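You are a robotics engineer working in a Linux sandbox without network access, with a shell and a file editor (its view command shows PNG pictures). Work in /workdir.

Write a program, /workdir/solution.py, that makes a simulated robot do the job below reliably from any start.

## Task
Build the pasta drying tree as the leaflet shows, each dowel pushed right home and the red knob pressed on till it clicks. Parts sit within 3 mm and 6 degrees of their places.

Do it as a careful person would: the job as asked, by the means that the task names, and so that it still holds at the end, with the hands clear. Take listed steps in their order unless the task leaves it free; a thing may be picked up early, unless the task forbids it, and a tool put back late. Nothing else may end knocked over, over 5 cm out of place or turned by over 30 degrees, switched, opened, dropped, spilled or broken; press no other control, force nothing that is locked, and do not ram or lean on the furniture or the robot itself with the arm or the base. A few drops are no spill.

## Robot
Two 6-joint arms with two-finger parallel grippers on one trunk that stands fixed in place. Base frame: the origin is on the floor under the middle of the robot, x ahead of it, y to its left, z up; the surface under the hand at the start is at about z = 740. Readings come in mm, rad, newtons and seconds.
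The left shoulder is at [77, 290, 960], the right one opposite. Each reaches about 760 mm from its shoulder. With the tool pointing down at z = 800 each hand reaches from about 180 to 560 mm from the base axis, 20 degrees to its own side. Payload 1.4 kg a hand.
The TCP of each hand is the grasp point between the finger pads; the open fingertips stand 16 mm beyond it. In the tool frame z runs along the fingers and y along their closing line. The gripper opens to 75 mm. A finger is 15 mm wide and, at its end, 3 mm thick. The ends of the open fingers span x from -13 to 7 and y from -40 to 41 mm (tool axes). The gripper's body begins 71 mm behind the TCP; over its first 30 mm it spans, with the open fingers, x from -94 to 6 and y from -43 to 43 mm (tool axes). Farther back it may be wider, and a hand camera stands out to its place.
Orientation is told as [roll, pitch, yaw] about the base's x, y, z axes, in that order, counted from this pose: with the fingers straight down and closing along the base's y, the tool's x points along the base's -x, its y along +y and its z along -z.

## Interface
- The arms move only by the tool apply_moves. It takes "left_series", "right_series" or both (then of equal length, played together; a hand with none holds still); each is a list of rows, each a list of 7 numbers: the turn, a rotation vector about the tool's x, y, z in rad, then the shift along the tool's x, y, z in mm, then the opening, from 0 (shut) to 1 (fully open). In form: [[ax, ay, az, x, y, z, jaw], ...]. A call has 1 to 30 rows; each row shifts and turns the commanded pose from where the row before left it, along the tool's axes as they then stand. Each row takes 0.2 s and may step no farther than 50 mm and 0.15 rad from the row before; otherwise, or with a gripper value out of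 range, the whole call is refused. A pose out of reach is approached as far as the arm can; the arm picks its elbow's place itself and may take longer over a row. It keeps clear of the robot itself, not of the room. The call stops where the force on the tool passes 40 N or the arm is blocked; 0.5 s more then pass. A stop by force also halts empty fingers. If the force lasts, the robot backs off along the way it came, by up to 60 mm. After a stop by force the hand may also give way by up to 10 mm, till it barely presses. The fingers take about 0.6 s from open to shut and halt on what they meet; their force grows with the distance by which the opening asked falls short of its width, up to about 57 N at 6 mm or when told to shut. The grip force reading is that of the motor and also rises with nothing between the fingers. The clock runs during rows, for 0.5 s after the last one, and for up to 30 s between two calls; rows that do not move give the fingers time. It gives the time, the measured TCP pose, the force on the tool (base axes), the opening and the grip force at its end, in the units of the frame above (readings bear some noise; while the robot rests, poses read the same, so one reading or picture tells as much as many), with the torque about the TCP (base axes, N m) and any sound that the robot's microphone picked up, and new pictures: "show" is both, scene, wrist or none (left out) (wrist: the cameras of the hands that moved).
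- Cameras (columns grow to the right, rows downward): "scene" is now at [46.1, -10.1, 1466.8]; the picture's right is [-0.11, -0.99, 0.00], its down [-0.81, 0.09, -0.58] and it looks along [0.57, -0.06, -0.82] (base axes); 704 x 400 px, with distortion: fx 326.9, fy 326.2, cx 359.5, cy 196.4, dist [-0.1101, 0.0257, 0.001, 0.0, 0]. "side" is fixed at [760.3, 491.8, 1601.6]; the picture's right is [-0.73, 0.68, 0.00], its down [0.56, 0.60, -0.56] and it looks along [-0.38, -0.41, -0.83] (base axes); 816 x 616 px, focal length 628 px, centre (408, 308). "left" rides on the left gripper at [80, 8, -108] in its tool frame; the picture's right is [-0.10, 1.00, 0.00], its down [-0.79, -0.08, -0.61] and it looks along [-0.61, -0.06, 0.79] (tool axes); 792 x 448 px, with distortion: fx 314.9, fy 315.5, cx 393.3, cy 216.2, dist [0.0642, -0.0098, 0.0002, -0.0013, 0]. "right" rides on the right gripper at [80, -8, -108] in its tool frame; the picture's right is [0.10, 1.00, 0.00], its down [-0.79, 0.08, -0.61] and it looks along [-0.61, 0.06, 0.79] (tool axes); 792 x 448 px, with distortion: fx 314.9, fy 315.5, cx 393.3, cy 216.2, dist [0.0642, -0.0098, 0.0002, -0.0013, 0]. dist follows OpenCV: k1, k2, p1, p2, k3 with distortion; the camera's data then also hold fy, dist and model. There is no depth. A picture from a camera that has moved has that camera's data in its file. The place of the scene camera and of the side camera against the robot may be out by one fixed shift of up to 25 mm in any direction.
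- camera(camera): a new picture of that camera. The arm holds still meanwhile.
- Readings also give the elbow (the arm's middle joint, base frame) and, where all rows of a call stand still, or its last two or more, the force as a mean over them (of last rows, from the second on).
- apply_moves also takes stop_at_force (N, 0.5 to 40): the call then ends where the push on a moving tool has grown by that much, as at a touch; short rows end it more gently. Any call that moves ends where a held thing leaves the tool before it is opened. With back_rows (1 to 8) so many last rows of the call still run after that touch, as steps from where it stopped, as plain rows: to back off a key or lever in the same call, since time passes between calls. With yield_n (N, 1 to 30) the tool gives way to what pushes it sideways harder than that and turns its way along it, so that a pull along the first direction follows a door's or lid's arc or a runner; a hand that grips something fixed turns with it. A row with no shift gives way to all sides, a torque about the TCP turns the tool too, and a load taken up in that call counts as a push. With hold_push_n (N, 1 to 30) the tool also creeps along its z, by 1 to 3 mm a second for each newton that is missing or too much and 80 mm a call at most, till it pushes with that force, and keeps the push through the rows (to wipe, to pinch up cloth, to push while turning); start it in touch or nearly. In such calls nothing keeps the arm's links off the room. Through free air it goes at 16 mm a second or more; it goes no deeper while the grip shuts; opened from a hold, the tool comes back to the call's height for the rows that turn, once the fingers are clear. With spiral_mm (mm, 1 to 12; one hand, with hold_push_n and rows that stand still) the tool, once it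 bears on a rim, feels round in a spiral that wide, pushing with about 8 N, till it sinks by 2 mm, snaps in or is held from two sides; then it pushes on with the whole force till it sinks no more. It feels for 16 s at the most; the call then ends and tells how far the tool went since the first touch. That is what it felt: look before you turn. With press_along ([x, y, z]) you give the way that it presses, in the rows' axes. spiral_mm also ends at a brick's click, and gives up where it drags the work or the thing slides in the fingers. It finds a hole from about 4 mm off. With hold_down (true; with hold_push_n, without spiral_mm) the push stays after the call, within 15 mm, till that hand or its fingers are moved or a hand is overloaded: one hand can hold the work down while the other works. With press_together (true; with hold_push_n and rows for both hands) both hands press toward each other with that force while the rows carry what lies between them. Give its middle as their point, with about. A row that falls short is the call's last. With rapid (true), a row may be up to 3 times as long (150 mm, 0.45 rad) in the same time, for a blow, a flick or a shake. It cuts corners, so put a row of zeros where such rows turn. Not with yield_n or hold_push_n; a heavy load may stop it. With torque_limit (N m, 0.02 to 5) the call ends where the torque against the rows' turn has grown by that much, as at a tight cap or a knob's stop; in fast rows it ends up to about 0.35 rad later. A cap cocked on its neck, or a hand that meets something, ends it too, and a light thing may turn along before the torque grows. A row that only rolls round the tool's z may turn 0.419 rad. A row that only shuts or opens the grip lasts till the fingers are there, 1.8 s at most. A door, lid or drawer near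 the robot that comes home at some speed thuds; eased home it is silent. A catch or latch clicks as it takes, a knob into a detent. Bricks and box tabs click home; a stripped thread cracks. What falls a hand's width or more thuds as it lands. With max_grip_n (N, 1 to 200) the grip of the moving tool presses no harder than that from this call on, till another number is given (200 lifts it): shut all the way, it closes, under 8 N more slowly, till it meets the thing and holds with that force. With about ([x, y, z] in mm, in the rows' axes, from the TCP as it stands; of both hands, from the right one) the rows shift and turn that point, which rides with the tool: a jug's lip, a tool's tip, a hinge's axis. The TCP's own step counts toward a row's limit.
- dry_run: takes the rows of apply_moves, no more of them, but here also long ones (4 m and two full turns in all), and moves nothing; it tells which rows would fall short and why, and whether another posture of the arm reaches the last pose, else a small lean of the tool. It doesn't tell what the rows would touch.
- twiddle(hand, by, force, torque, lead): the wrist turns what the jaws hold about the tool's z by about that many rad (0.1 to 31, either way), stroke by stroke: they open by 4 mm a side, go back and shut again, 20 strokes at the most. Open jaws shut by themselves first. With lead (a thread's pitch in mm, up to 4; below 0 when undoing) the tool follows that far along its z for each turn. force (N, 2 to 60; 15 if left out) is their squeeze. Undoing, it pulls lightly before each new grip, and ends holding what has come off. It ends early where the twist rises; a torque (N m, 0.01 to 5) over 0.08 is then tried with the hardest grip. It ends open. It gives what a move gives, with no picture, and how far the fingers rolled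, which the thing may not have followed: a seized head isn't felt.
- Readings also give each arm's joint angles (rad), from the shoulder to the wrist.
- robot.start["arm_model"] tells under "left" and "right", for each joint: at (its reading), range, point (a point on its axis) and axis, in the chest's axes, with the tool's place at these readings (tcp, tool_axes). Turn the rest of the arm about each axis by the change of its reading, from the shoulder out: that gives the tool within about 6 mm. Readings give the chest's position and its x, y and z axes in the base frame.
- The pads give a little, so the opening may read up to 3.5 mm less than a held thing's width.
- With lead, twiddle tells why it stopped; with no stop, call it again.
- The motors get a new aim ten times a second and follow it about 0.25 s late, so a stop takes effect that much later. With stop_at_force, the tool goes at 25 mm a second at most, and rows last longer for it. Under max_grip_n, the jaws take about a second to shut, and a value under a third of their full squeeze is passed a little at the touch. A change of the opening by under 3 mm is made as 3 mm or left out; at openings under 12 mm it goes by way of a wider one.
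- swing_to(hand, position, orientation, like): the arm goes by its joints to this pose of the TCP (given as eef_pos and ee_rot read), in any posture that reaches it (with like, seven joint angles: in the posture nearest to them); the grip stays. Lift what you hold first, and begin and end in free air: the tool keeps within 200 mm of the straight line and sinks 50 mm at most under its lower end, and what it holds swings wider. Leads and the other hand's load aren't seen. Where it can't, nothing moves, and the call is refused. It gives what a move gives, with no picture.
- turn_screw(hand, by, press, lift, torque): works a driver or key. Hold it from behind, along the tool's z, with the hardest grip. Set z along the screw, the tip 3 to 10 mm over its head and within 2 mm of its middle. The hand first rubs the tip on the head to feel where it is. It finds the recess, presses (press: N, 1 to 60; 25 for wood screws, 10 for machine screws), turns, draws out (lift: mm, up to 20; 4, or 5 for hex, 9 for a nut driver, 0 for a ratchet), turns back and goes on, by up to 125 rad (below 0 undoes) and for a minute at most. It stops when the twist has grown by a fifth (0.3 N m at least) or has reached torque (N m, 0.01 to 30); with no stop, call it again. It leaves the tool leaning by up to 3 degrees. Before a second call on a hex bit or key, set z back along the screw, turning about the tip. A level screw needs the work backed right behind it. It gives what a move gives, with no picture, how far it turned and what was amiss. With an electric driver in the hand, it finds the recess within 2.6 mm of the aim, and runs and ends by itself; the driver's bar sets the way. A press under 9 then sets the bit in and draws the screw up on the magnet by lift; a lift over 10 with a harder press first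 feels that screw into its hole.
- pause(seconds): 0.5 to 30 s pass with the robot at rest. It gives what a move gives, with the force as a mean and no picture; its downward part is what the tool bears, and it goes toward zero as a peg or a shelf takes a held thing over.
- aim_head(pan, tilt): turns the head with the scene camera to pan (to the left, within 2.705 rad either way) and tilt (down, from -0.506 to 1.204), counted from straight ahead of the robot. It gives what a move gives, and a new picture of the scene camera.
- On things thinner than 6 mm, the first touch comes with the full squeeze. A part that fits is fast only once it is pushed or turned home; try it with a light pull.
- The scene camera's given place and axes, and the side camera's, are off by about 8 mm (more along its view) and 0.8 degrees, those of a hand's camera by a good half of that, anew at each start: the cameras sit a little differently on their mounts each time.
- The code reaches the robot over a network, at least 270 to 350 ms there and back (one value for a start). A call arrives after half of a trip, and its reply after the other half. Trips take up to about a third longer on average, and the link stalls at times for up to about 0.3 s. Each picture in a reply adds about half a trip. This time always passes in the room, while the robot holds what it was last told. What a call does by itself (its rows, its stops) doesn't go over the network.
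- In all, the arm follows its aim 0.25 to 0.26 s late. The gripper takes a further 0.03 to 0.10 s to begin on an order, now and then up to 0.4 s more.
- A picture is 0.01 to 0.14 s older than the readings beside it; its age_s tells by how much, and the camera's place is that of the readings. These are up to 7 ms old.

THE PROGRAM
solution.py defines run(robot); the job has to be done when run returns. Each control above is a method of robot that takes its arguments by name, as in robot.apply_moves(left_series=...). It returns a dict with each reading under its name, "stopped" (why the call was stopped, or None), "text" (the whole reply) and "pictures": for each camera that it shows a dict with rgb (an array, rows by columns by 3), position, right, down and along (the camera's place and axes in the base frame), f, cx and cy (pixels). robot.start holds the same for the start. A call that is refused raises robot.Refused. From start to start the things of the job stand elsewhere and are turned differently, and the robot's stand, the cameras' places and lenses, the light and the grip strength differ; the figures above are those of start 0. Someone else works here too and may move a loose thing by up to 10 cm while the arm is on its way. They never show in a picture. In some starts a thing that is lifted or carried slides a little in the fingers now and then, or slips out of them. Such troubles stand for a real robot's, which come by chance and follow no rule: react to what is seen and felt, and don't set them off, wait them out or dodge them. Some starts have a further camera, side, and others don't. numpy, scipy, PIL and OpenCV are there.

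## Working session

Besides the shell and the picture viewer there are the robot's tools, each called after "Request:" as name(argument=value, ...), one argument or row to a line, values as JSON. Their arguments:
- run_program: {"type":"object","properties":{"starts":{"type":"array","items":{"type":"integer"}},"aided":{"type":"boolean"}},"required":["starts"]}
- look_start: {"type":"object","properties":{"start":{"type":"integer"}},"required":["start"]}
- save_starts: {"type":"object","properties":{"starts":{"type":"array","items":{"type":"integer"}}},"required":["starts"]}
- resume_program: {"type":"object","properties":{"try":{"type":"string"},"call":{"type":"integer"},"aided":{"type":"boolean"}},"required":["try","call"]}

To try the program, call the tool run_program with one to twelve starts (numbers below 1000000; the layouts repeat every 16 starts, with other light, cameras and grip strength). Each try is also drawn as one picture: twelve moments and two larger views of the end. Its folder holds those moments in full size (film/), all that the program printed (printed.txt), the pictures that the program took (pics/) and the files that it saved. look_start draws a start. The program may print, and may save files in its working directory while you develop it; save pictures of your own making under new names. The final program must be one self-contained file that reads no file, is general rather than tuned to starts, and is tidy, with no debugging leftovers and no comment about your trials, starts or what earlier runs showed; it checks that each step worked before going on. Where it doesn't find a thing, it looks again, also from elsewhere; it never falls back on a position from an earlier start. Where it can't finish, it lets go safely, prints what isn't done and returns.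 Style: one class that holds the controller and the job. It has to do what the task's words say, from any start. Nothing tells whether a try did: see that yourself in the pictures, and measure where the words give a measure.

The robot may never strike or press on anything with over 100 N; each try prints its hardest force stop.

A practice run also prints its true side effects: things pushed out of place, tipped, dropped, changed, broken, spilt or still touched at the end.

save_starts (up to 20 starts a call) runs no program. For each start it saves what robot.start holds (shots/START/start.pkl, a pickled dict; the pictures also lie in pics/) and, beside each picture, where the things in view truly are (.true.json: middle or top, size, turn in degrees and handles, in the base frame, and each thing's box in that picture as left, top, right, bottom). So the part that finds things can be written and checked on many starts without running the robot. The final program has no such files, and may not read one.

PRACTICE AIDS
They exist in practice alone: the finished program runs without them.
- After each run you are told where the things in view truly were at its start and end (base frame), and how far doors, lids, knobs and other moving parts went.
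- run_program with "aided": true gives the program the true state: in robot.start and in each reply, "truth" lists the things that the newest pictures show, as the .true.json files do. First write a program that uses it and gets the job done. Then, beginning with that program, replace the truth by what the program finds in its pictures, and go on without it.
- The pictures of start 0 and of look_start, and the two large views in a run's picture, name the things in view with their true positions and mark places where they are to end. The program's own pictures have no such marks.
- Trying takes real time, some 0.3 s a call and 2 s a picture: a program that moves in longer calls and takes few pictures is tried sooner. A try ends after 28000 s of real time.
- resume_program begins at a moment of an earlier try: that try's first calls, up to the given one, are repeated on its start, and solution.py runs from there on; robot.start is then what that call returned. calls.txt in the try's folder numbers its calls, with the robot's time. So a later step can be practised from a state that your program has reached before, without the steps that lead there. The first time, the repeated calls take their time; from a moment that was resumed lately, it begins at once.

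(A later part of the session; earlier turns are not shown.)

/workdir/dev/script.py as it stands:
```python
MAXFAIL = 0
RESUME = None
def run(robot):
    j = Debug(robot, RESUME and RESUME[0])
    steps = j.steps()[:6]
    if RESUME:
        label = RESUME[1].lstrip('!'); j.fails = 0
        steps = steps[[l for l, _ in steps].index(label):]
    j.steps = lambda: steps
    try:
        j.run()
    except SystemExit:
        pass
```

View /workdir/runs/059_start148/film.png

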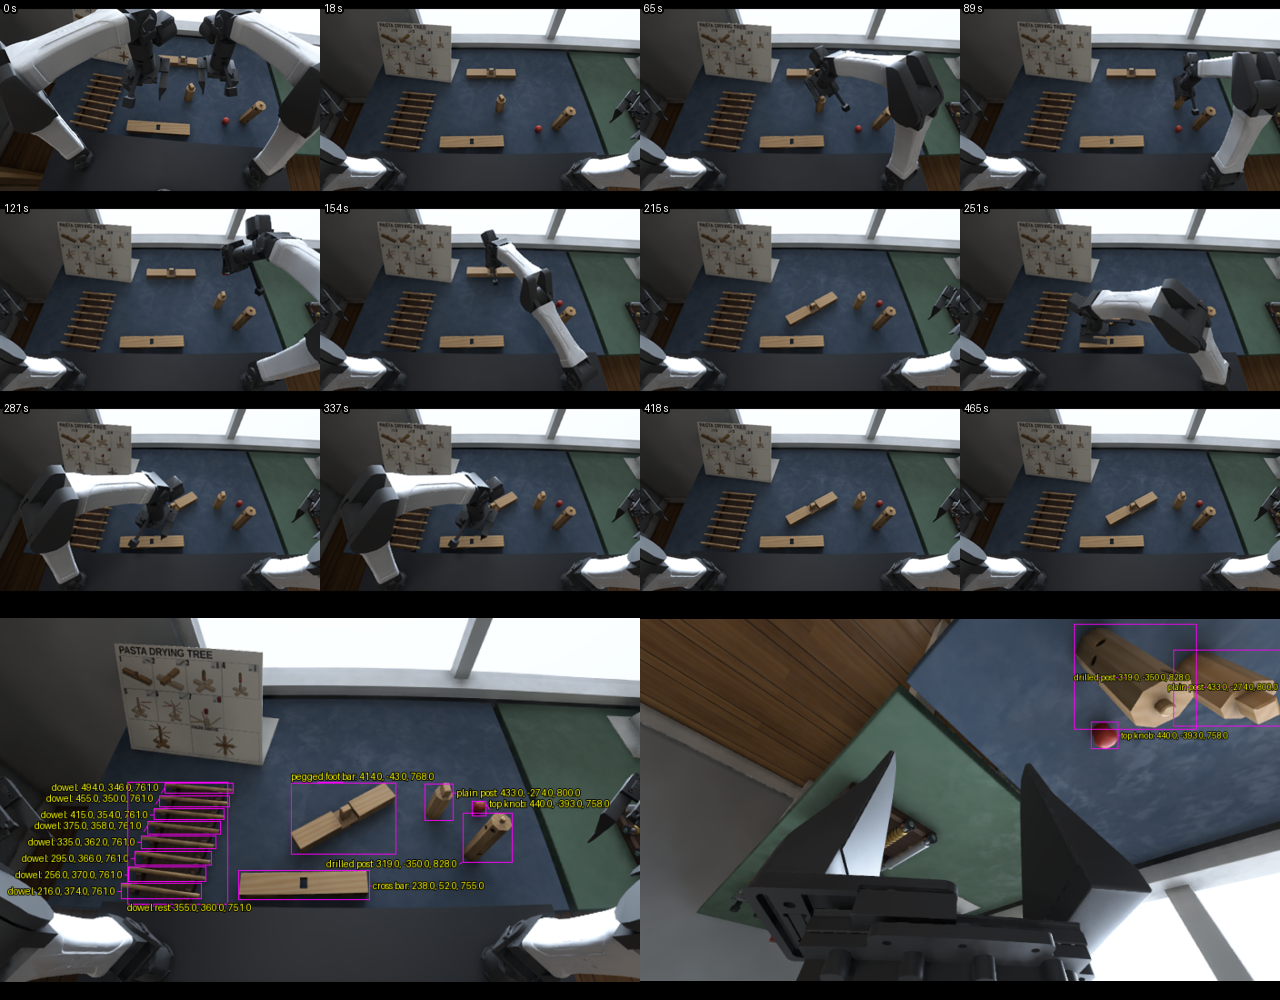

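```bash
cd /workdir; md5sum solution.py dev/solution_v11.py; ls dev; ls dev/src; wc -l dev/src/*; cat dev/rs.sh; cat dev/build.sh; ls runs | tail -15
```

```text
fd58a3abcda6a36de33511741ee15da9  solution.py
fd58a3abcda6a36de33511741ee15da9  dev/solution_v11.py
armdraw.py
base.py
build.sh
cal3.py
casts.py
casttest.py
data
debug.py
dims.py
dropshow.py
droptest.py
dry.py
dry2.py
dry3.py
dry4.py
dry5.py
dry6.py
ed.py
ends.py
entries.py
entries2.py
fake.py
fake2.py
fake3.py
fake_lying.py
fin.py
fingerfit.py
fingerfit2.py
first.py
fitlib.py
fk.sh
forces.py
hist.py
homes.py
hook.py
ident.py
kin.py
knobfit.py
knobtest.py
last.sh
lay.py
main.py
mem.py
mem2.py
mon.sh
mon.txt
mont.py
mounts.pkl
multi.py
need.py
off.py
pair.py
radii.py
radii_all.py
replay.py
rs.sh
script.py
script_creep.py
script_dowel.py
script_drop.py
script_drop2.py
script_drop3.py
script_drop4.py
script_mount.py
script_push.py
script_run.py
script_short.py
slid.py
slid1.py
slid2.py
solution_v10.py
solution_v11.py
solution_v5.py
solution_v8.py
solution_v9.py
src
src_v1
src_v10
src_v11
src_v2
src_v3
src_v4
src_v5
src_v6a
src_v6b
src_v6c
src_v6d
src_v7
src_v8
src_v9
src_v9a
src_v9b
src_v9c
survey_test.py
t.py
t10.py
t11.py
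t2.py
t3.py
t4.py
t5.py
t6.py
t7.py
t8.py
t9.py
tables.py
turns.py
turns2.py
turns3.py
turns4.py
verd.py
verd2.py
vis.py
zoom.py
10_geometry.py
20_robot.py
30_shapes.py
40_pictures.py
50_filter.py
55_survey.py
60_motion.py
70_steps.py
75_carry.py
80_join.py
85_job.py
90_run.py
   110 dev/src/10_geometry.py
   101 dev/src/20_robot.py
   259 dev/src/30_shapes.py
   163 dev/src/40_pictures.py
   335 dev/src/50_filter.py
   258 dev/src/55_survey.py
   231 dev/src/60_motion.py
   147 dev/src/70_steps.py
   252 dev/src/75_carry.py
   219 dev/src/80_join.py
   138 dev/src/85_job.py
     3 dev/src/90_run.py
  2216 total
#!/bin/bash
# rs.sh RUN CALL LABEL : build for resuming; without arguments a whole run
cd /workdir/dev; cp ${S:-script_run}.py script.py
[ -n "$1" ] && sed -i "s|^RESUME = None|RESUME = ('$1/state_$(printf %04d $2).pkl', '$3')|" script.py
./build.sh debug
#!/bin/bash
# build.sh [debug]
cd /workdir/dev
cat src/[1-8]*.py > main.py
if [ "$1" = debug ]; then (cat main.py; grep -v '^exec(open' debug.py; cat script.py) > ../solution.py; else cat main.py src/9*.py > ../solution.py; fi
057_start146
057_start147
058_start138
059_start148
059_start149
059_start150
059_start151
059_start152
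059_start153
059_start154
059_start155
059_start156
059_start157
059_start158
059_start159
```

```bash
cd /workdir/dev; cat src/60_motion*
```

```text
    # ------------------------------------------------------------------------------------------ room to move

    def posture(self, hand, poses):
        """The joint readings at which the hand truly has these poses."""
        return joints_at(hand, poses @ inverse(self.values[f'{hand} hand'])) - self.values[f'{hand} arm']

    def layout(self, *but):
        """The poses of all things but the named ones and what rides on them."""
        return {name: self.pose(name) for name in self.things() if not set(but).intersection(self.lineage(name))}

    def cargo(self, name):
        """The balls that fill a thing and all that rides on it, in the frame of that thing or hand."""
        back = inverse(self.pose(name))
        return np.vstack([np.zeros((0, 4))] + [place_balls(back @ self.pose(other), KINDS[other].balls)
                                               for other in self.riders(name)])

    def body(self, hand, joints, gap, cargo):
        """The balls that fill an arm in these postures: those of the fingers and their load, and all the others."""
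        arm = arm_at(hand, joints + self.values[f'{hand} arm'])
        tool = arm.tool @ self.values[f'{hand} hand']
        return (place_balls(tool, np.vstack([finger_balls(gap), cargo])),
                np.concatenate([place_balls(tool, HAND_BALLS), link_balls(arm)], -2))

    def balls(self, hand):
        """The room that an arm claims from the other one."""
        ends, rest = self.body(hand, self.joints[hand], self.gap[hand], self.cargo(f'{hand} hand'))
        return np.vstack([ends, rest + (0, 0, 0, ARM_GUARD)])

    def room(self, hand, joints, gap, layout, cargo=np.zeros((0, 4)), touch=(), other=None):
        """How far an arm keeps from everything in each posture. The fingers may touch the things named in touch."""
        ends, rest = self.body(hand, joints, gap, cargo)
        whole = np.concatenate([ends, rest], -2)
        gaps = [(whole[..., 2] - whole[..., 3]).min(-1) - TABLE, gap_to_box(whole, *ROBOT_PLATE), gap_to_box(whole, *ROBOT_MAST)]
        gaps.append(gap_to_box(whole[..., :-sum(map(len, LINK_BALLS)), :], frame(SHOULDER[hand]), ARM_FOOT))
        for name, pose in layout.items():
            gaps += gaps_to_things(rest if name in touch else whole, {name: pose})
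        if other is not None:
            gaps.append(gap_to_balls(whole, other))
        return np.where(leeway(joints) < 0, -50, np.min(gaps, 0))

    def route(self, hand, goal, margin=22.0):
        """Postures that lead from the present one to goal, clear of everything; none if no way is found."""
        start = np.clip(self.joints[hand], JOINT_LOW + 1e-3, JOINT_HIGH - 1e-3)
        setting = dict(gap=max(self.gap[hand], self.jaw[hand]), layout=self.layout(f'{hand} hand'),
                       cargo=self.cargo(f'{hand} hand'), other=self.balls(OTHER[hand]))
        ends = np.array([start, goal])
        end_room = self.room(hand, ends, **setting)

        def travel(a, b):
            return length((a - b) * JOINT_LEVER)

        def clear(a, b):
            way = np.linspace(a, b, int(travel(a, b) / 12) + 2)
            needed = np.minimum(margin, (end_room - 1 + 0.08 * travel(way[:, None], ends)).min(1))
            return np.all(self.room(hand, way, **setting) >= needed)

        if clear(start, goal):
            return [goal]
        random = np.random.default_rng(int(margin))
        scatter = random.normal(0, 0.35, (1200, 6)) * random.uniform(0.3, 1.5, (1200, 1))
        vias = start + random.uniform(-0.1, 1.1, (1200, 1)) * (goal - start) + scatter
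        over_table = np.all(np.abs(arm_at(hand, vias).tool[:, :3, 3] - (400, 0, 950)) < (300, 560, 300), 1)
        vias = vias[over_table & (self.room(hand, vias, **setting) > margin + 5)]
        vias = vias[np.argsort(travel(vias, start) + travel(vias, goal))]
        vias = np.vstack([vias[:130], vias[130::4]])
        out, back = [], []
        for via in vias:
            leaves, arrives = clear(start, via), clear(via, goal)
            if leaves and arrives:
                return [via, goal]
            out += [via] * bool(leaves)
            back += [via] * bool(arrives)
        pairs = sorted(((a, b) for a in out for b in back), key=lambda p: travel(start, p[0]) + travel(*p) + travel(p[1], goal))
        for a, b in pairs[:200]:
            if clear(a, b):
                return [a, b, goal]
        return self.route(hand, goal, margin / 2) if margin > 10 else []

    # ------------------------------------------------------------------------------------------ moving

    def send(self, ways):
        """Leads the hands' aims through these postures, a row each, and lets them come to rest."""
        count = max(map(len, ways.values())) + 1
        ways = {hand: np.vstack([self.aim[hand], way, np.repeat(way[-1:], count - len(way), 0)]) for hand, way in ways.items()}
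        for first in range(0, count, 30):
            parts, series = {hand: way[first:first + 31] for hand, way in ways.items()}, {}
            for hand, part in parts.items():
                tools = arm_at(hand, part).tool
                steps = [twist_of(step).tolist() for step in inverse(tools[:-1]) @ tools[1:]]
                series[f'{hand}_series'] = [[*step[3:], *step[:3], self.jaw[hand] / FULL_GAP] for step in steps]
            reply = self.robot.apply_moves(**series)
            self.read(reply)
            self.snapped |= bool(re.search('heard:.*(snap|click)', reply['text']))
            short = re.search(r'out of reach.*?row (\d+)', reply['text'])
            for hand, part in parts.items():
                row = int(short[1]) if short else len(part) + 1
                self.aim[hand] = self.joints[hand] if reply['stopped'] else part[min(row, len(part)) - 1:row + 1].mean(0)
            if reply['stopped'] or short:
                raise RuntimeError(reply['stopped'] or 'the robot cut a move short')

    def paced(self, hand, way, stride):
        """Picks rows from a dense way: easing in and out, and stride mm long at the most."""
        way = np.vstack([self.aim[hand], way])
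        tools = arm_at(hand, way).tool
        steps = inverse(tools[:-1]) @ tools[1:]
        turns = Rotation.from_matrix(steps[:, :3, :3]).magnitude()
        along = np.r_[0, np.cumsum(np.maximum(length(steps[:, :3, 3]), 300 * turns) + 1e-6)]
        shares = np.linspace(0, 1, int(1.5 * along[-1] / stride) + 2)[1:]
        return np.column_stack([np.interp(along[-1] * shares ** 2 * (3 - 2 * shares), along, column) for column in way.T])

    def aims(self, hand, way):
        """The aims under which the soft, rubbing joints follow a way of postures."""
        lead = np.clip((way - np.vstack([self.joints[hand], way[:-1]])) * len(way) / 1e-3, -1, 1)
        return way + self.trim[hand] + JOINT_FRICTION * lead

    def travel(self, hand, goal):
        """Goes to a posture, round whatever is in the way."""
        corners = [self.joints[hand], *self.route(hand, goal)]
        if len(corners) < 2:
            raise RuntimeError(f'the {hand} arm finds no free way')
        for start, end in zip(corners, corners[1:]):
            self.send({hand: self.paced(hand, self.aims(hand, np.linspace(start, end, 30)[1:]), 38)})

    def slide(self, hand, pose, stride=15.0):
        """Goes straight to a pose."""
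        way = self.posture(hand, glide(self.pose(f'{hand} hand'), pose, np.linspace(0, 1, 13)[1:]))
        if leeway(way).min() < -0.04:
            raise RuntimeError(f'the {hand} arm does not reach')
        self.send({hand: self.paced(hand, self.aims(hand, way), stride)})

    def nudge(self, hand, pose, tolerance=0.7):
        """Goes straight to a pose in free air, and trims the aim until the readings agree."""
        goal = self.posture(hand, pose)
        self.slide(hand, pose)
        for _ in range(3):
            miss = twist_of(inverse(arm_at(hand, goal).tool) @ arm_at(hand, self.joints[hand]).tool)
            if length(miss * (1, 1, 1, 120, 120, 120)) < tolerance:
                break
            self.trim[hand] = self.trim[hand] + 0.7 * np.clip(goal - self.joints[hand], -0.03, 0.03)
            self.send({hand: self.aims(hand, goal[None])})

    def advance(self, hand, way):
        """Shifts a hand's aim along a vector at an even pace, so that what the joints bear stays the same."""
        shares = np.linspace(0, 1, int(length(way) / 3) + 2)
        postures = self.posture(hand, frame(np.outer(shares, way)) @ self.pose(f'{hand} hand'))
        self.send({hand: self.aim[hand] + postures[1:] - postures[0]})

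    def lead(self, hand, joints, point, force):
        """By how much the joints' aims must lead these postures for the hand to push with this force at this point."""
        arm = arm_at(hand, joints + self.values[f'{hand} arm'])
        return np.cross(arm.axes, point - arm.points) @ force / JOINT_STIFFNESS

    def lean(self, postures, point, forces, brief=False):
        """Makes hands push from these postures with these forces, a brief push only for a moment. They keep in step, and bend a little."""
        leads = {hand: self.lead(hand, joints, point, forces[hand]) for hand, joints in postures.items()}
        share = LONGEST_LEAD / max([LONGEST_LEAD] + [np.abs(lead).max() for lead in leads.values()])
        changes = {hand: joints + self.trim[hand] + share * leads[hand] - self.aim[hand] for hand, joints in postures.items()}
        ways = {hand: length(change * JOINT_LEVER) for hand, change in changes.items()}
        for hand, way in ways.items():
            self.loosen(f'{hand} hand', spread(0.03 * way, 0.01 * way))
        if max(ways.values(), default=0) > 1:
            shares = np.linspace(0, 1, 3 + int(max(ways.values()) / (22 if brief else 8)))[1:]
            shares = np.r_[shares, 1, 1, 1 - shares] if brief else shares
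            self.send({hand: self.aim[hand] + np.outer(shares, change) for hand, change in changes.items()})

    def relax(self):
        """Lets the hands stop pushing where they are."""
        busy = [hand for hand in HANDS if hand in self.taken or np.abs(self.aim[hand] - self.joints[hand]).max() > 0.03]
        self.lean({hand: self.joints[hand] for hand in busy}, np.zeros(3), dict.fromkeys(busy, np.zeros(3)))

    def set_jaws(self, hand, gap):
        self.jaw[hand] = gap
        self.send({hand: self.aim[hand][None]})

    def park(self, hand):
        """Takes a hand out of the way, unless it holds something."""
        goal = joints_at(hand, PARK[hand])
        if hand not in self.taken and length(goal - self.joints[hand]) > 0.1:
            self.travel(hand, goal)

    def withdraw(self, hand):
        """Draws an empty hand out of a tight place: back along its fingers, or else upward."""
        now = self.pose(f'{hand} hand')
        poses = np.array([now, now @ shift(z=-STAND_OFF), shift(z=STAND_OFF) @ now])
        room = self.room(hand, self.posture(hand, poses), self.gap[hand], self.layout(), other=self.balls(OTHER[hand]))
        if room[0] < 20 and room[1:].max() > room[0]:
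            self.slide(hand, poses[1 if room[1] > room[0] else 2])

    def watch(self, hand, point, distance, pitch, through=(), drop=0.0):
        """Brings a hand's camera to where it has a free view of a point, and leaves the other arm room to sink by drop."""
        bearing = heading(point - SHOULDER[hand])
        yaws, pitches, ranges = mesh(np.arange(-75, 76, 15) * DEGREE, np.arange(0, 76, 12.5) * DEGREE,
                                     distance * np.array([1, 1.2, 1.5, 1.9]))
        sight = self.values[hand][:3, 3] + np.outer(ranges, (-np.sin(0.35), 0, np.cos(0.35)))
        poses = frame(point) @ hand_down(pitches, bearing + yaws) @ frame(-sight)
        joints = self.posture(hand, poses)
        other = np.vstack([self.balls(OTHER[hand]) + (0, 0, -share * drop, 10) for share in (0, 1)])
        room = self.room(hand, joints, self.gap[hand], self.layout(f'{hand} hand'), other=other)
        costs = strain(joints) + 2 * (pitches - pitch) ** 2 + 2 * (ranges / distance - 1) + np.clip(35 - room, 0, None) / 15
        for k in [k for k in np.argsort(costs) if room[k] > 15][:60]:
            eye = poses[k] @ self.values[hand]
            before = carry(inverse(eye), point) * (1 - 32 / ranges[k])
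            if any(hidden(carry(inverse(pose), before[None]), inverse(pose)[:3, 3], solids, 8)[0]
                   for name, (solids, pose, _) in self.blockers(hand, eye).items() if name not in (f'{hand} hand', *through)):
                continue
            if self.route(hand, joints[k]):
                self.travel(hand, joints[k])
                return True
        return False

    def scout(self, hands, spots, weights, through=()):
        """Brings the camera of one of the hands to where it sees these spots best. Gives that hand, or None."""
        lowest, highest = (220, -520, 965, -0.4, -np.pi), (480, 520, 1060, 0.6, np.pi)
        x, y, z, pitches, yaws = np.random.default_rng(0).uniform(lowest, highest, (5000, 5)).T
        poses, choices = shift(x, y, z) @ hand_down(pitches, yaws), []
        for hand in hands:
            joints, view = self.posture(hand, poses), view_of(hand, self.robot.start['pictures'][hand])
            room = self.room(hand, joints, self.gap[hand], self.layout(), other=self.balls(OTHER[hand]))
            around = {name: blocker for name, blocker in self.blockers(hand, frame()).items() if name not in through}
            own = around.pop(f'{hand} hand')
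            for k in np.flatnonzero((room > 35) & (leeway(joints) > 0.08)):
                back = inverse(poses[k] @ self.values[hand])
                points = carry(back, spots)
                shown = visible(view, points, [own] + [(solids, back @ pose, 5.0) for solids, pose, _ in around.values()])
                choices.append((np.sum(weights * shown * in_picture(view, points, 40) / length(points)), hand, joints[k]))
        for gain, hand, joints in sorted(choices, key=lambda choice: -choice[0])[:10]:
            if gain > 0 and self.route(hand, joints):
                self.travel(hand, joints)
                return hand
        return None
```

```bash
cd /workdir/dev; cat src/70_steps.py src/75_carry.py
```

```text
    # ------------------------------------------------------------------------------------------ getting ready

    def get_ready(self):
        """Parks the hands, measures where their cameras sit, and finds the table."""
        for hand in HANDS:
            views = [view_of(hand, self.robot.start['pictures'][hand])]
            self.travel(hand, joints_at(hand, shift(z=20) @ glide(self.pose(f'{hand} hand'), PARK[hand], [0.5])[0]))
            views.append(self.photo(hand))
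            self.park(hand)
            self.find_mount(hand, views + [self.photo(hand)])
        self.find_table(self.overview(0.0))
        self.survey()

    def overview(self, pan):
        view = view_of('scene', self.robot.aim_head(pan=pan, tilt=1.0)['pictures']['scene'])
        self.values['neck'] = view.given
        return view

    def survey(self):
        """Looks over the table till every part is found: from the head, then from the hands. What is nowhere else is on its seat."""
        for hand in HANDS:
            self.park(hand)
        spots = np.column_stack(mesh(np.arange(140, 700, 20), np.arange(-600, 601, 20), [TABLE + 10]))
        spots = spots[self.on_table(spots)]
        for pan in (0.0, -0.35, 0.35):
            view = self.overview(pan)
            self.doubt(self.see([view]), self.strays())
            self.pick_out(view)
            spots = self.blind_spots(view, spots)
            if not self.missing():
                break
        if pan:
            self.overview(0.0)
        for _ in range(3):
            hand = self.missing() and self.scout(self.free_hands(), spots, self.chances(spots))
            if hand:
                spots = self.look_out(hand, spots)
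        for hand, point in LOOKOUTS:
            if self.missing() and hand not in self.taken and self.watch(hand, np.array(point), 380, 0.3, KINDS):
                spots = self.look_out(hand, spots)
        self.lost -= set(filter(self.on_seat, self.lost))

    def blind_spots(self, view, spots):
        """Those of the spots that a picture does not show."""
        return spots[~visible(view, carry(inverse(self.pose(view.camera)), spots), self.blockers(view.camera).values())]

    def chances(self, spots):
        """How likely each spot is to hide a missing part: the more so, the nearer it is to where that was last."""
        ways = [length((spots - self.pose(name)[:3, 3])[:, :2]) for name in self.missing() if name in self.values]
        return 0.01 + sum(np.exp(-(way / 130) ** 2) for way in ways)

    def look_out(self, hand, spots):
        """Looks for the missing parts with a hand's camera, and parks the hand. Gives the spots that stay unseen."""
        view = self.photo(hand)
        self.see([view])
        self.pick_out(view)
        spots = self.blind_spots(view, spots)
        self.park(hand)
        return spots

    def glance(self):
        """Looks whether a loose part has been moved meanwhile, and if so, where to."""
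        self.doubt(self.see([self.photo('scene')]), self.loose())
        if self.missing():
            self.survey()

    def free_hands(self):
        return [hand for hand in HANDS if hand not in self.taken]

    def inspect(self, name):
        """Takes a close look at a thing with a hand's camera."""
        middle, through = carry(self.pose(name), KINDS[name].middle), [*self.riders(name), *self.dropped]
        nearby = middle + np.column_stack(mesh((-20, 0, 20), (-20, 0, 20), [0]))
        for hand in sorted(self.free_hands(), key=lambda hand: length(middle - SHOULDER[hand])):
            if length(self.pose(f'{OTHER[hand]} hand')[:3, 3] - middle) < 350:
                self.park(OTHER[hand])
            if self.watch(hand, middle + 0.5 * (middle[2] - TABLE) * Z, 240, 0.45, through) or self.scout([hand], nearby, 1, through):
                view = self.photo(hand)
                self.check_identity(name, view)
                self.jog(name, 4, 2)
                seen = self.see([view])
                if (name in POSTS or self.has_fallen(name)) and seen.get(name, 0) > FOUND:
                    self.find_turn(name, view)
                    self.bed(name)
                    seen = self.see([view], [name])
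                if name in seen and not self.unseen([name], seen):
                    self.unchecked.discard(name)
                    return
        self.lost.update([name, *self.rivals(name)])
        self.refuted.append((name, self.pose(name)))
        raise RuntimeError(f'the {KINDS[name].label} is not where it was')

    def rivals(self, name):
        """The loose parts that may have been mixed up with this one, not having been seen from close by."""
        return [other for other in self.lost | self.unchecked
                if other == LOOKALIKES.get(name) and self.parents.get(other) is None and not self.has_fallen(name)]

    def check_identity(self, name, view):
        """Gives up the step if a close look shows that a part is really the one that looks like it."""
        for other in self.rivals(name) if stands(self.pose(name)) else []:
            fit, place = self.imagine(other, self.pose(name) @ spin(Z, np.pi / 2), view)
            if fit > max(1.3, self.imagine(name, self.pose(name), view)[0] + 0.2):
                self.lost.add(name)
                self.spot(other, place, view)
                self.see([view], [other])
                raise RuntimeError(f'the {KINDS[other].label} was taken for the {KINDS[name].label}')

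    def make_sure(self, name):
        """Sees to it that the place of a thing is known from close by."""
        if name not in self.things():
            self.survey()
        if name not in self.things():
            raise RuntimeError(f'the {KINDS[name].label} is nowhere to be seen')
        if name in self.unchecked:
            self.inspect(name)

    def unseen(self, names, seen):
        """Those of the named things that did not show. The parts of the tree are judged as one."""
        tree = {name: seen[name] for name in ('foot', *self.placed) if name in seen}
        return [name for name in names if (np.mean([*tree.values()]) if name in tree else seen.get(name, 1)) <= FOUND]

    def follow(self, names, *cameras):
        """Looks, allowing for the named things' having slid a little. Gives those of them that are not to be found."""
        views = [self.photo(camera) for camera in cameras]
        carried = [name for name in names if self.parents[name] not in (None, *KINDS) and self.riders(name) == [name]]
        seen = self.see(views, [part for part in self.parts() if part not in carried])
        for name in [name for name in names if seen.get(name, 1) <= FOUND]:
            root = [node for node in self.lineage(name) if node in KINDS][-1]
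            if self.on_seat(name):
                self.loosen(name, spread((0.3, 0.3, 8), 2))
            if self.parents[root] is None:
                self.jog(root, 10, 6)
            else:
                self.loosen(root, spread(6, 7))
            before, again = self.pose(root), self.see(views, self.riders(root))
            jump = length((self.pose(root) - before)[:3, 3])
            seen.update({part: support - max(0.2, jump / 60) for part, support in again.items()})
        seen.update({name: self.refit(name, views) for name in carried})
        return self.unseen(names, seen)

    def confirm(self, names, *cameras):
        """Looks, and gives up the step unless the named things are where they were thought to be."""
        missing = self.follow(names, *cameras)
        self.lost.update(name for name in missing if self.parents[name] is None or self.on_seat(name))
        if missing:
            raise RuntimeError(f'the {KINDS[missing[0]].label} is not where it was')

    # ------------------------------------------------------------------------------------------ planning

    def ease(self, hand, holds, opening, layout, away, touch=()):
        """The cost of each of these poses for a hand that comes along its fingers, and can go by the vector away."""
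        joints = self.posture(hand, np.array([holds, holds @ shift(z=-STAND_OFF), frame(away) @ holds]))
        costs, reached = np.full(holds.shape[:-2], np.inf), leeway(joints).min(0) > 0.02
        if reached.any():
            room = self.room(hand, joints[:2, reached], opening, layout, touch=touch).min(0)
            costs[reached] = np.where(room > 1, strain(joints[:, reached]).mean(0) + np.clip(10 - room, 0, None) / 10, np.inf)
        costs += 30 * np.clip(STRETCHED - joints[..., 2].min(0), 0, None)
        for bad in self.bad_holds:
            costs += 2 * (np.abs((holds - bad) * (60, 60, 60, 1)).max((-1, -2)) < 8)
        return costs

    def plan(self, name, goals, costs=0.0, away=LIFT * Z, hands=HANDS, grips=None, pose=None):
        """The best hand and grip for taking a thing to one of the goals, or None. costs are added by goal and grip."""
        grips, twins, plans = grips or GRIPS[name], KINDS[name].twins, []
        pose = self.pose(name) if pose is None else pose
        for hand in [hand for hand in self.free_hands() if hand in hands]:
            holds = (pose @ twins)[:, None] @ grips.poses
            taking = self.ease(hand, holds, grips.opening, {**self.layout(), name: pose}, LIFT * Z, [name])
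            usable = np.isfinite(taking).any(0)
            if usable.any() and len(goals):
                putting = np.full((len(goals), len(usable)), np.inf)
                putting[:, usable] = self.ease(hand, goals[:, None] @ grips.poses[usable], grips.opening, self.layout(name), away)
                putting += costs
                totals = grips.costs + taking.min(0) + putting.min(0)
                best = np.argmin(totals)
                plans.append(Box(hand=hand, grip=grips.poses[best], width=grips.widths[best], weak=grips.weak[best],
                                 opening=grips.opening, cost=totals[best], twin=twins[np.argmin(taking[:, best])],
                                 goal=np.argmin(putting[:, best])))
        return min((plan for plan in plans if np.isfinite(plan.cost)), key=lambda plan: plan.cost, default=None)

    def clearance(self, balls, layout):
        """How far sets of balls keep from the things of a layout and from the table's edge."""
        edge = (self.inside_table(balls) - balls[..., 3]).min(-1) + 20
        return np.min([edge, gap_to_box(balls, *ROBOT_PLATE), *gaps_to_things(balls, layout)], 0)

    def free_places(self, name, stance):
        """Poses in which a thing can rest off the building site: first those that are handy and far from the table's edge."""
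        x, y, turns = mesh(np.arange(230, 560, 30), np.arange(-500, 301, 30), np.arange(0, 360, 30) * DEGREE)
        poses = shift(x, y, TABLE) @ spin(Z, turns) @ shift(*-carry(stance, KINDS[name].middle)[:2]) @ stance
        balls = place_balls(poses, KINDS[name].balls)
        room = self.clearance(balls, self.layout(name))
        free = (room > 30) & ((length(balls[..., :2] - self.site) - balls[..., 3]).min(-1) > KEEP_OFF.get(name, SITE_RADIUS) + 10)
        shoulder = SHOULDER[PUSHER if name in DOWELS else HOLDER]
        costs = (np.abs(length(np.c_[x, y] - shoulder[:2]) - 330) / 60 + np.clip(80 - room, 0, None) / 20
                 + np.clip(170 - self.inside_table(np.c_[x, y]), 0, None) / 35 + length(np.c_[x, y] - self.pose(name)[:2, 3]) / 300)
        return poses[[k for k in np.argsort(costs, kind='stable') if free[k]]]

    # ------------------------------------------------------------------------------------------ carrying

    def take_hold(self, name, plan):
        """Closes a hand on a thing, looking at it on the way in. A hold that fails is shunned from then on."""
        hand = plan.hand
        self.park(OTHER[hand])
        self.relabel(name, plan.twin)
        self.jaw[hand] = plan.opening
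        try:
            self.travel(hand, self.posture(hand, self.pose(name) @ plan.grip @ shift(z=-STAND_OFF)))
            self.confirm([name], hand)
            self.slide(hand, self.pose(name) @ plan.grip @ shift(z=-22))
            self.confirm([name], hand)
            self.nudge(hand, self.pose(name) @ plan.grip, 1.2)
            if length(self.miss(f'{hand} hand', name, plan.grip)[:3]) > 6:
                raise RuntimeError(f'the hand does not get to the {KINDS[name].label}')
            self.taken[hand] = Box(name=name, plan=plan, origin=self.pose(name), join=None)
            self.set_jaws(hand, 0.0)
            if not self.holds(hand):
                raise RuntimeError(f'the fingers missed the {KINDS[name].label}')
        except RuntimeError:
            self.bad_holds.append(self.pose(name) @ plan.grip)
            raise

    def holds(self, hand):
        width = self.taken[hand].plan.width
        return width - 5 < self.gap[hand] < width + 3

    def check_load(self, hand, *cameras):
        """Makes sure that a thing is still in the fingers, and measures how it lies in them."""
        name = self.taken[hand].name
        if not self.holds(hand):
            raise RuntimeError(f'the {KINDS[name].label} has slipped out')
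        self.loosen(name, spread(1.5, 1.5))
        self.confirm([name], *cameras)

    def can_put(self, hand, poses):
        """At which of these poses the hand can leave the thing that it holds, as that now lies in the fingers."""
        held = self.taken[hand]
        joints = self.posture(hand, self.holding(hand, poses))
        return self.room(hand, joints, held.plan.opening, self.layout(held.name)) > 0

    def check_grip(self, hand, pose):
        """Gives up the step if a thing has slid so far in the fingers that it cannot be put at this pose."""
        held = self.taken[hand]
        slid = twist_of(self.values[held.name] @ held.plan.grip)
        if length(slid * (1, 1, 1, 50, 50, 50)) > 6 and not self.can_put(hand, pose):
            raise RuntimeError(f'the {KINDS[held.name].label} has slid too far in the fingers')

    def above(self, hand, pose):
        """Where a hand is once it has risen from a pose: straight up, or as far towards its shoulder as its reach requires."""
        poses = frame(LIFT * Z + np.outer(np.arange(0, 31, 3), unit((SHOULDER[hand] - pose[:3, 3]) * (1, 1, 0)))) @ pose
        return poses[np.argmax(leeway(self.posture(hand, poses)) > 0.01)]

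    def pick_up(self, name, plan):
        """Takes a thing and lifts it. A knob under the edge of the robot's plate is drawn out first."""
        self.take_hold(name, plan)
        self.origins.setdefault(name, self.pose(name))
        self.hang(name, f'{plan.hand} hand')
        tool = self.pose(f'{plan.hand} hand')
        lifted = hand_balls(shift(x=np.arange(0, 61, 10), z=LIFT) @ tool, self.gap[plan.hand])
        out = 10.0 * np.sum(gap_to_box(lifted, *ROBOT_PLATE) < 5)
        if out and name == 'knob':
            tool = shift(x=out) @ tool
            self.slide(plan.hand, shift(z=8) @ tool)
        self.nudge(plan.hand, self.above(plan.hand, tool), 5.0)
        self.check_load(plan.hand, plan.hand)

    def let_go(self, hand):
        """Opens the fingers and draws them back."""
        held = self.taken.pop(hand)
        self.left_at[held.name] = self.pose(f'{hand} hand')[:3, 3]
        self.set_jaws(hand, held.plan.opening)
        back = self.pose(f'{hand} hand') @ shift(z=-STAND_OFF)
        if leeway(self.posture(hand, back)) > -0.04:
            self.slide(hand, back, 20)
        self.trim[hand] = np.zeros(6)

    def holding(self, hand, pose):
        """The pose of a hand at which the thing that it holds has this pose."""
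        return pose @ inverse(self.values[self.taken[hand].name])

    def ground(self, name, pose):
        """Tells the filter that a thing now rests on the table, as it would at this pose."""
        self.uproot(name, None)
        self.loosen(name, spread(2, 2))
        self.rest(name, pose, 0.05)

    def set_down(self, hand, pose):
        """Puts a held thing down. One that has slid too far for that is righted by its touching down."""
        held = self.taken[hand]
        self.travel(hand, self.posture(hand, self.above(hand, pose @ held.plan.grip)))
        self.loosen(held.name, spread(1.5, 1.5))
        self.follow([held.name], hand)
        goal = self.holding(hand, pose) if self.can_put(hand, pose) else pose @ held.plan.grip
        self.nudge(hand, shift(z=6) @ goal, 1.5)
        self.slide(hand, shift(z=-3) @ goal, 5)
        self.follow([held.name], hand)
        self.ground(held.name, pose)
        self.let_go(hand)
        self.confirm([held.name], hand)

    def is_handy(self, name, pose):
        """Whether a part that lay at this pose could be taken from there to where it belongs."""
        goals = shift(*self.site, TABLE + HEIGHTS[name]) @ SPINS if name in HEIGHTS else pose @ KINDS[name].twins
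        hands = [PUSHER] if name in DOWELS else [HOLDER] if name == 'knob' else HANDS
        return self.plan(name, goals, hands=hands, pose=pose) is not None

    def berths(self, name):
        """For a dowel, its poses in the free places on its rest from which one has been taken before."""
        poses = np.reshape([pose for other, pose in self.origins.items() if name in DOWELS and other in DOWELS], (-1, 4, 4))
        poses = poses[self.clearance(place_balls(poses, DOWEL.balls), self.layout(name, 'rack')) > 15]
        return (poses[:, None] @ DOWEL.twins).reshape(-1, 4, 4)

    def ways_aside(self, name, pose, grips):
        """Yields plans for moving a thing to a free place, each with that place; those to a handy place come first."""
        berths = self.berths(name)
        plan = self.plan(name, berths, grips=grips) if len(berths) else None
        if plan:
            yield plan, berths[plan.goal]
        places, others = self.free_places(name, pose), []
        for goals in np.array_split(np.vstack([places[:360], places[360::5]]), 50):
            plan = self.plan(name, goals, grips=grips)
            if plan:
                others.append((plan, goals[plan.goal]))
                goals = goals[[self.is_handy(name, goal) for goal in goals]]
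                plan = self.plan(name, goals, grips=grips)
            if plan:
                yield plan, goals[plan.goal]
        yield from others

    def resting_poses(self, name):
        """How a thing may be put down: as it should rest, or else in a way from which that can be reached."""
        now = self.pose(name)
        if name in DOWELS:
            return [shift(z=5) @ LAID]
        if name in POSTS and not stands(now):
            return [frame(), TOPPLED @ spin(Z, wrapped(heading(now[2, :2]), np.pi / 4) - heading(now[2, :2]))]
        if name == 'knob' and not stands(now):
            return [frame(), ROLLED, ROLLED @ FLIP]
        if name == 'cross' and not stands(now):
            return [frame(), on_edge(40 * DEGREE) @ (frame() if now[2, 0] < 0 else FLIP)]
        return [frame()]

    def put_aside(self, name):
        """Moves a thing to a free place, and rights it as far as it can."""
        self.make_sure(name)
        for pose in self.resting_poses(name):
            for grips in MOVING_GRIPS[name]:
                for plan, place in self.ways_aside(name, pose, grips):
                    self.pick_up(name, plan)
                    return self.set_down(plan.hand, place)
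        self.tow(name)

    def hooks(self, hand, name, end):
        """The best way for a fingertip to get behind one end of a bar and draw it towards the site: its cost and poses."""
        pose, (centre, half) = self.pose(name), KINDS[name].boxes[0]
        outward = end * pose[:3, np.argmax(half)]
        far = np.cross(Z, outward) * np.sign(np.cross(Z, outward) @ (pose[:3, 3] - (*BEST_SITE, TABLE)))
        corner = carry(pose, centre[:3, 3]) + half.max() * outward + np.median(half) * far
        insets, sides, yaws, pitches, rolls = mesh((-4, 0, 6, 15), (-1, 1), *(np.arange(*span) * DEGREE for span in (
            (-42, 43, 7), (-40, 81, 5), (-75, 76, 15))))
        holds = (frame(corner + 16 * far - np.outer(insets, outward)) @ hand_down(pitches, heading(corner - SHOULDER[hand]) + yaws)
                 @ spin(Z, rolls) @ shift(-2, sides * (FULL_GAP / 2 + 1), -13))
        moves = np.array([14 * outward + LIFT * Z, 14 * outward, 0 * Z, -30 * far - 22 * outward, -130 * far - 50 * outward])
        reached = np.flatnonzero(leeway(self.posture(hand, frame(moves[:2, None]) @ holds)).min(0) > 0.03)
        reached = reached[self.room(hand, self.posture(hand, holds[reached]), FULL_GAP, {name: pose}) > 0]
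        ways = frame(moves[:, None]) @ holds[reached]
        joints = self.posture(hand, ways)
        room = self.room(hand, joints, FULL_GAP, self.layout(name)).min(0)
        costs = np.where(room > 4, strain(joints).mean(0) + np.clip(10 - room, 0, None) / 4 - insets[reached] / 5, np.inf)
        return (costs.min(), hand, inverse(pose) @ ways[:, np.argmin(costs)]) if len(costs) else (np.inf, hand, None)

    def tow(self, name):
        """Draws a bar or a fallen post that no hand can grip towards the site, with a fingertip hooked behind one of its ends."""
        ways = [self.hooks(hand, name, end) for hand in self.free_hands() for end in (-1, 1)
                if name in BARS or name in POSTS and not stands(self.pose(name))]
        cost, hand, way = min(ways, key=lambda entry: entry[0], default=(np.inf, None, None))
        if not np.isfinite(cost):
            raise RuntimeError(f'no hand reaches the {KINDS[name].label}')
        self.park(OTHER[hand])
        self.jaw[hand] = FULL_GAP
        self.travel(hand, self.posture(hand, self.pose(name) @ way[0]))
        self.confirm([name], hand)
        self.nudge(hand, self.pose(name) @ way[1], 1.5)
        self.confirm([name], hand)
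        way = self.pose(name) @ way
        self.lost.add(name)
        for pose in (*way[2:], shift(z=LIFT) @ way[-1]):
            self.slide(hand, pose, 8)

    def fetch(self, name, goals, **options):
        """Picks a thing up with a grip that suits one of the goals; if need be it is first laid down more handily."""
        for _ in range(5):
            self.make_sure(name)
            plan = self.plan(name, goals, **options)
            if plan:
                self.pick_up(name, plan)
                return plan
            self.put_aside(name)
        raise RuntimeError(f'there is no grip on the {KINDS[name].label}')
```

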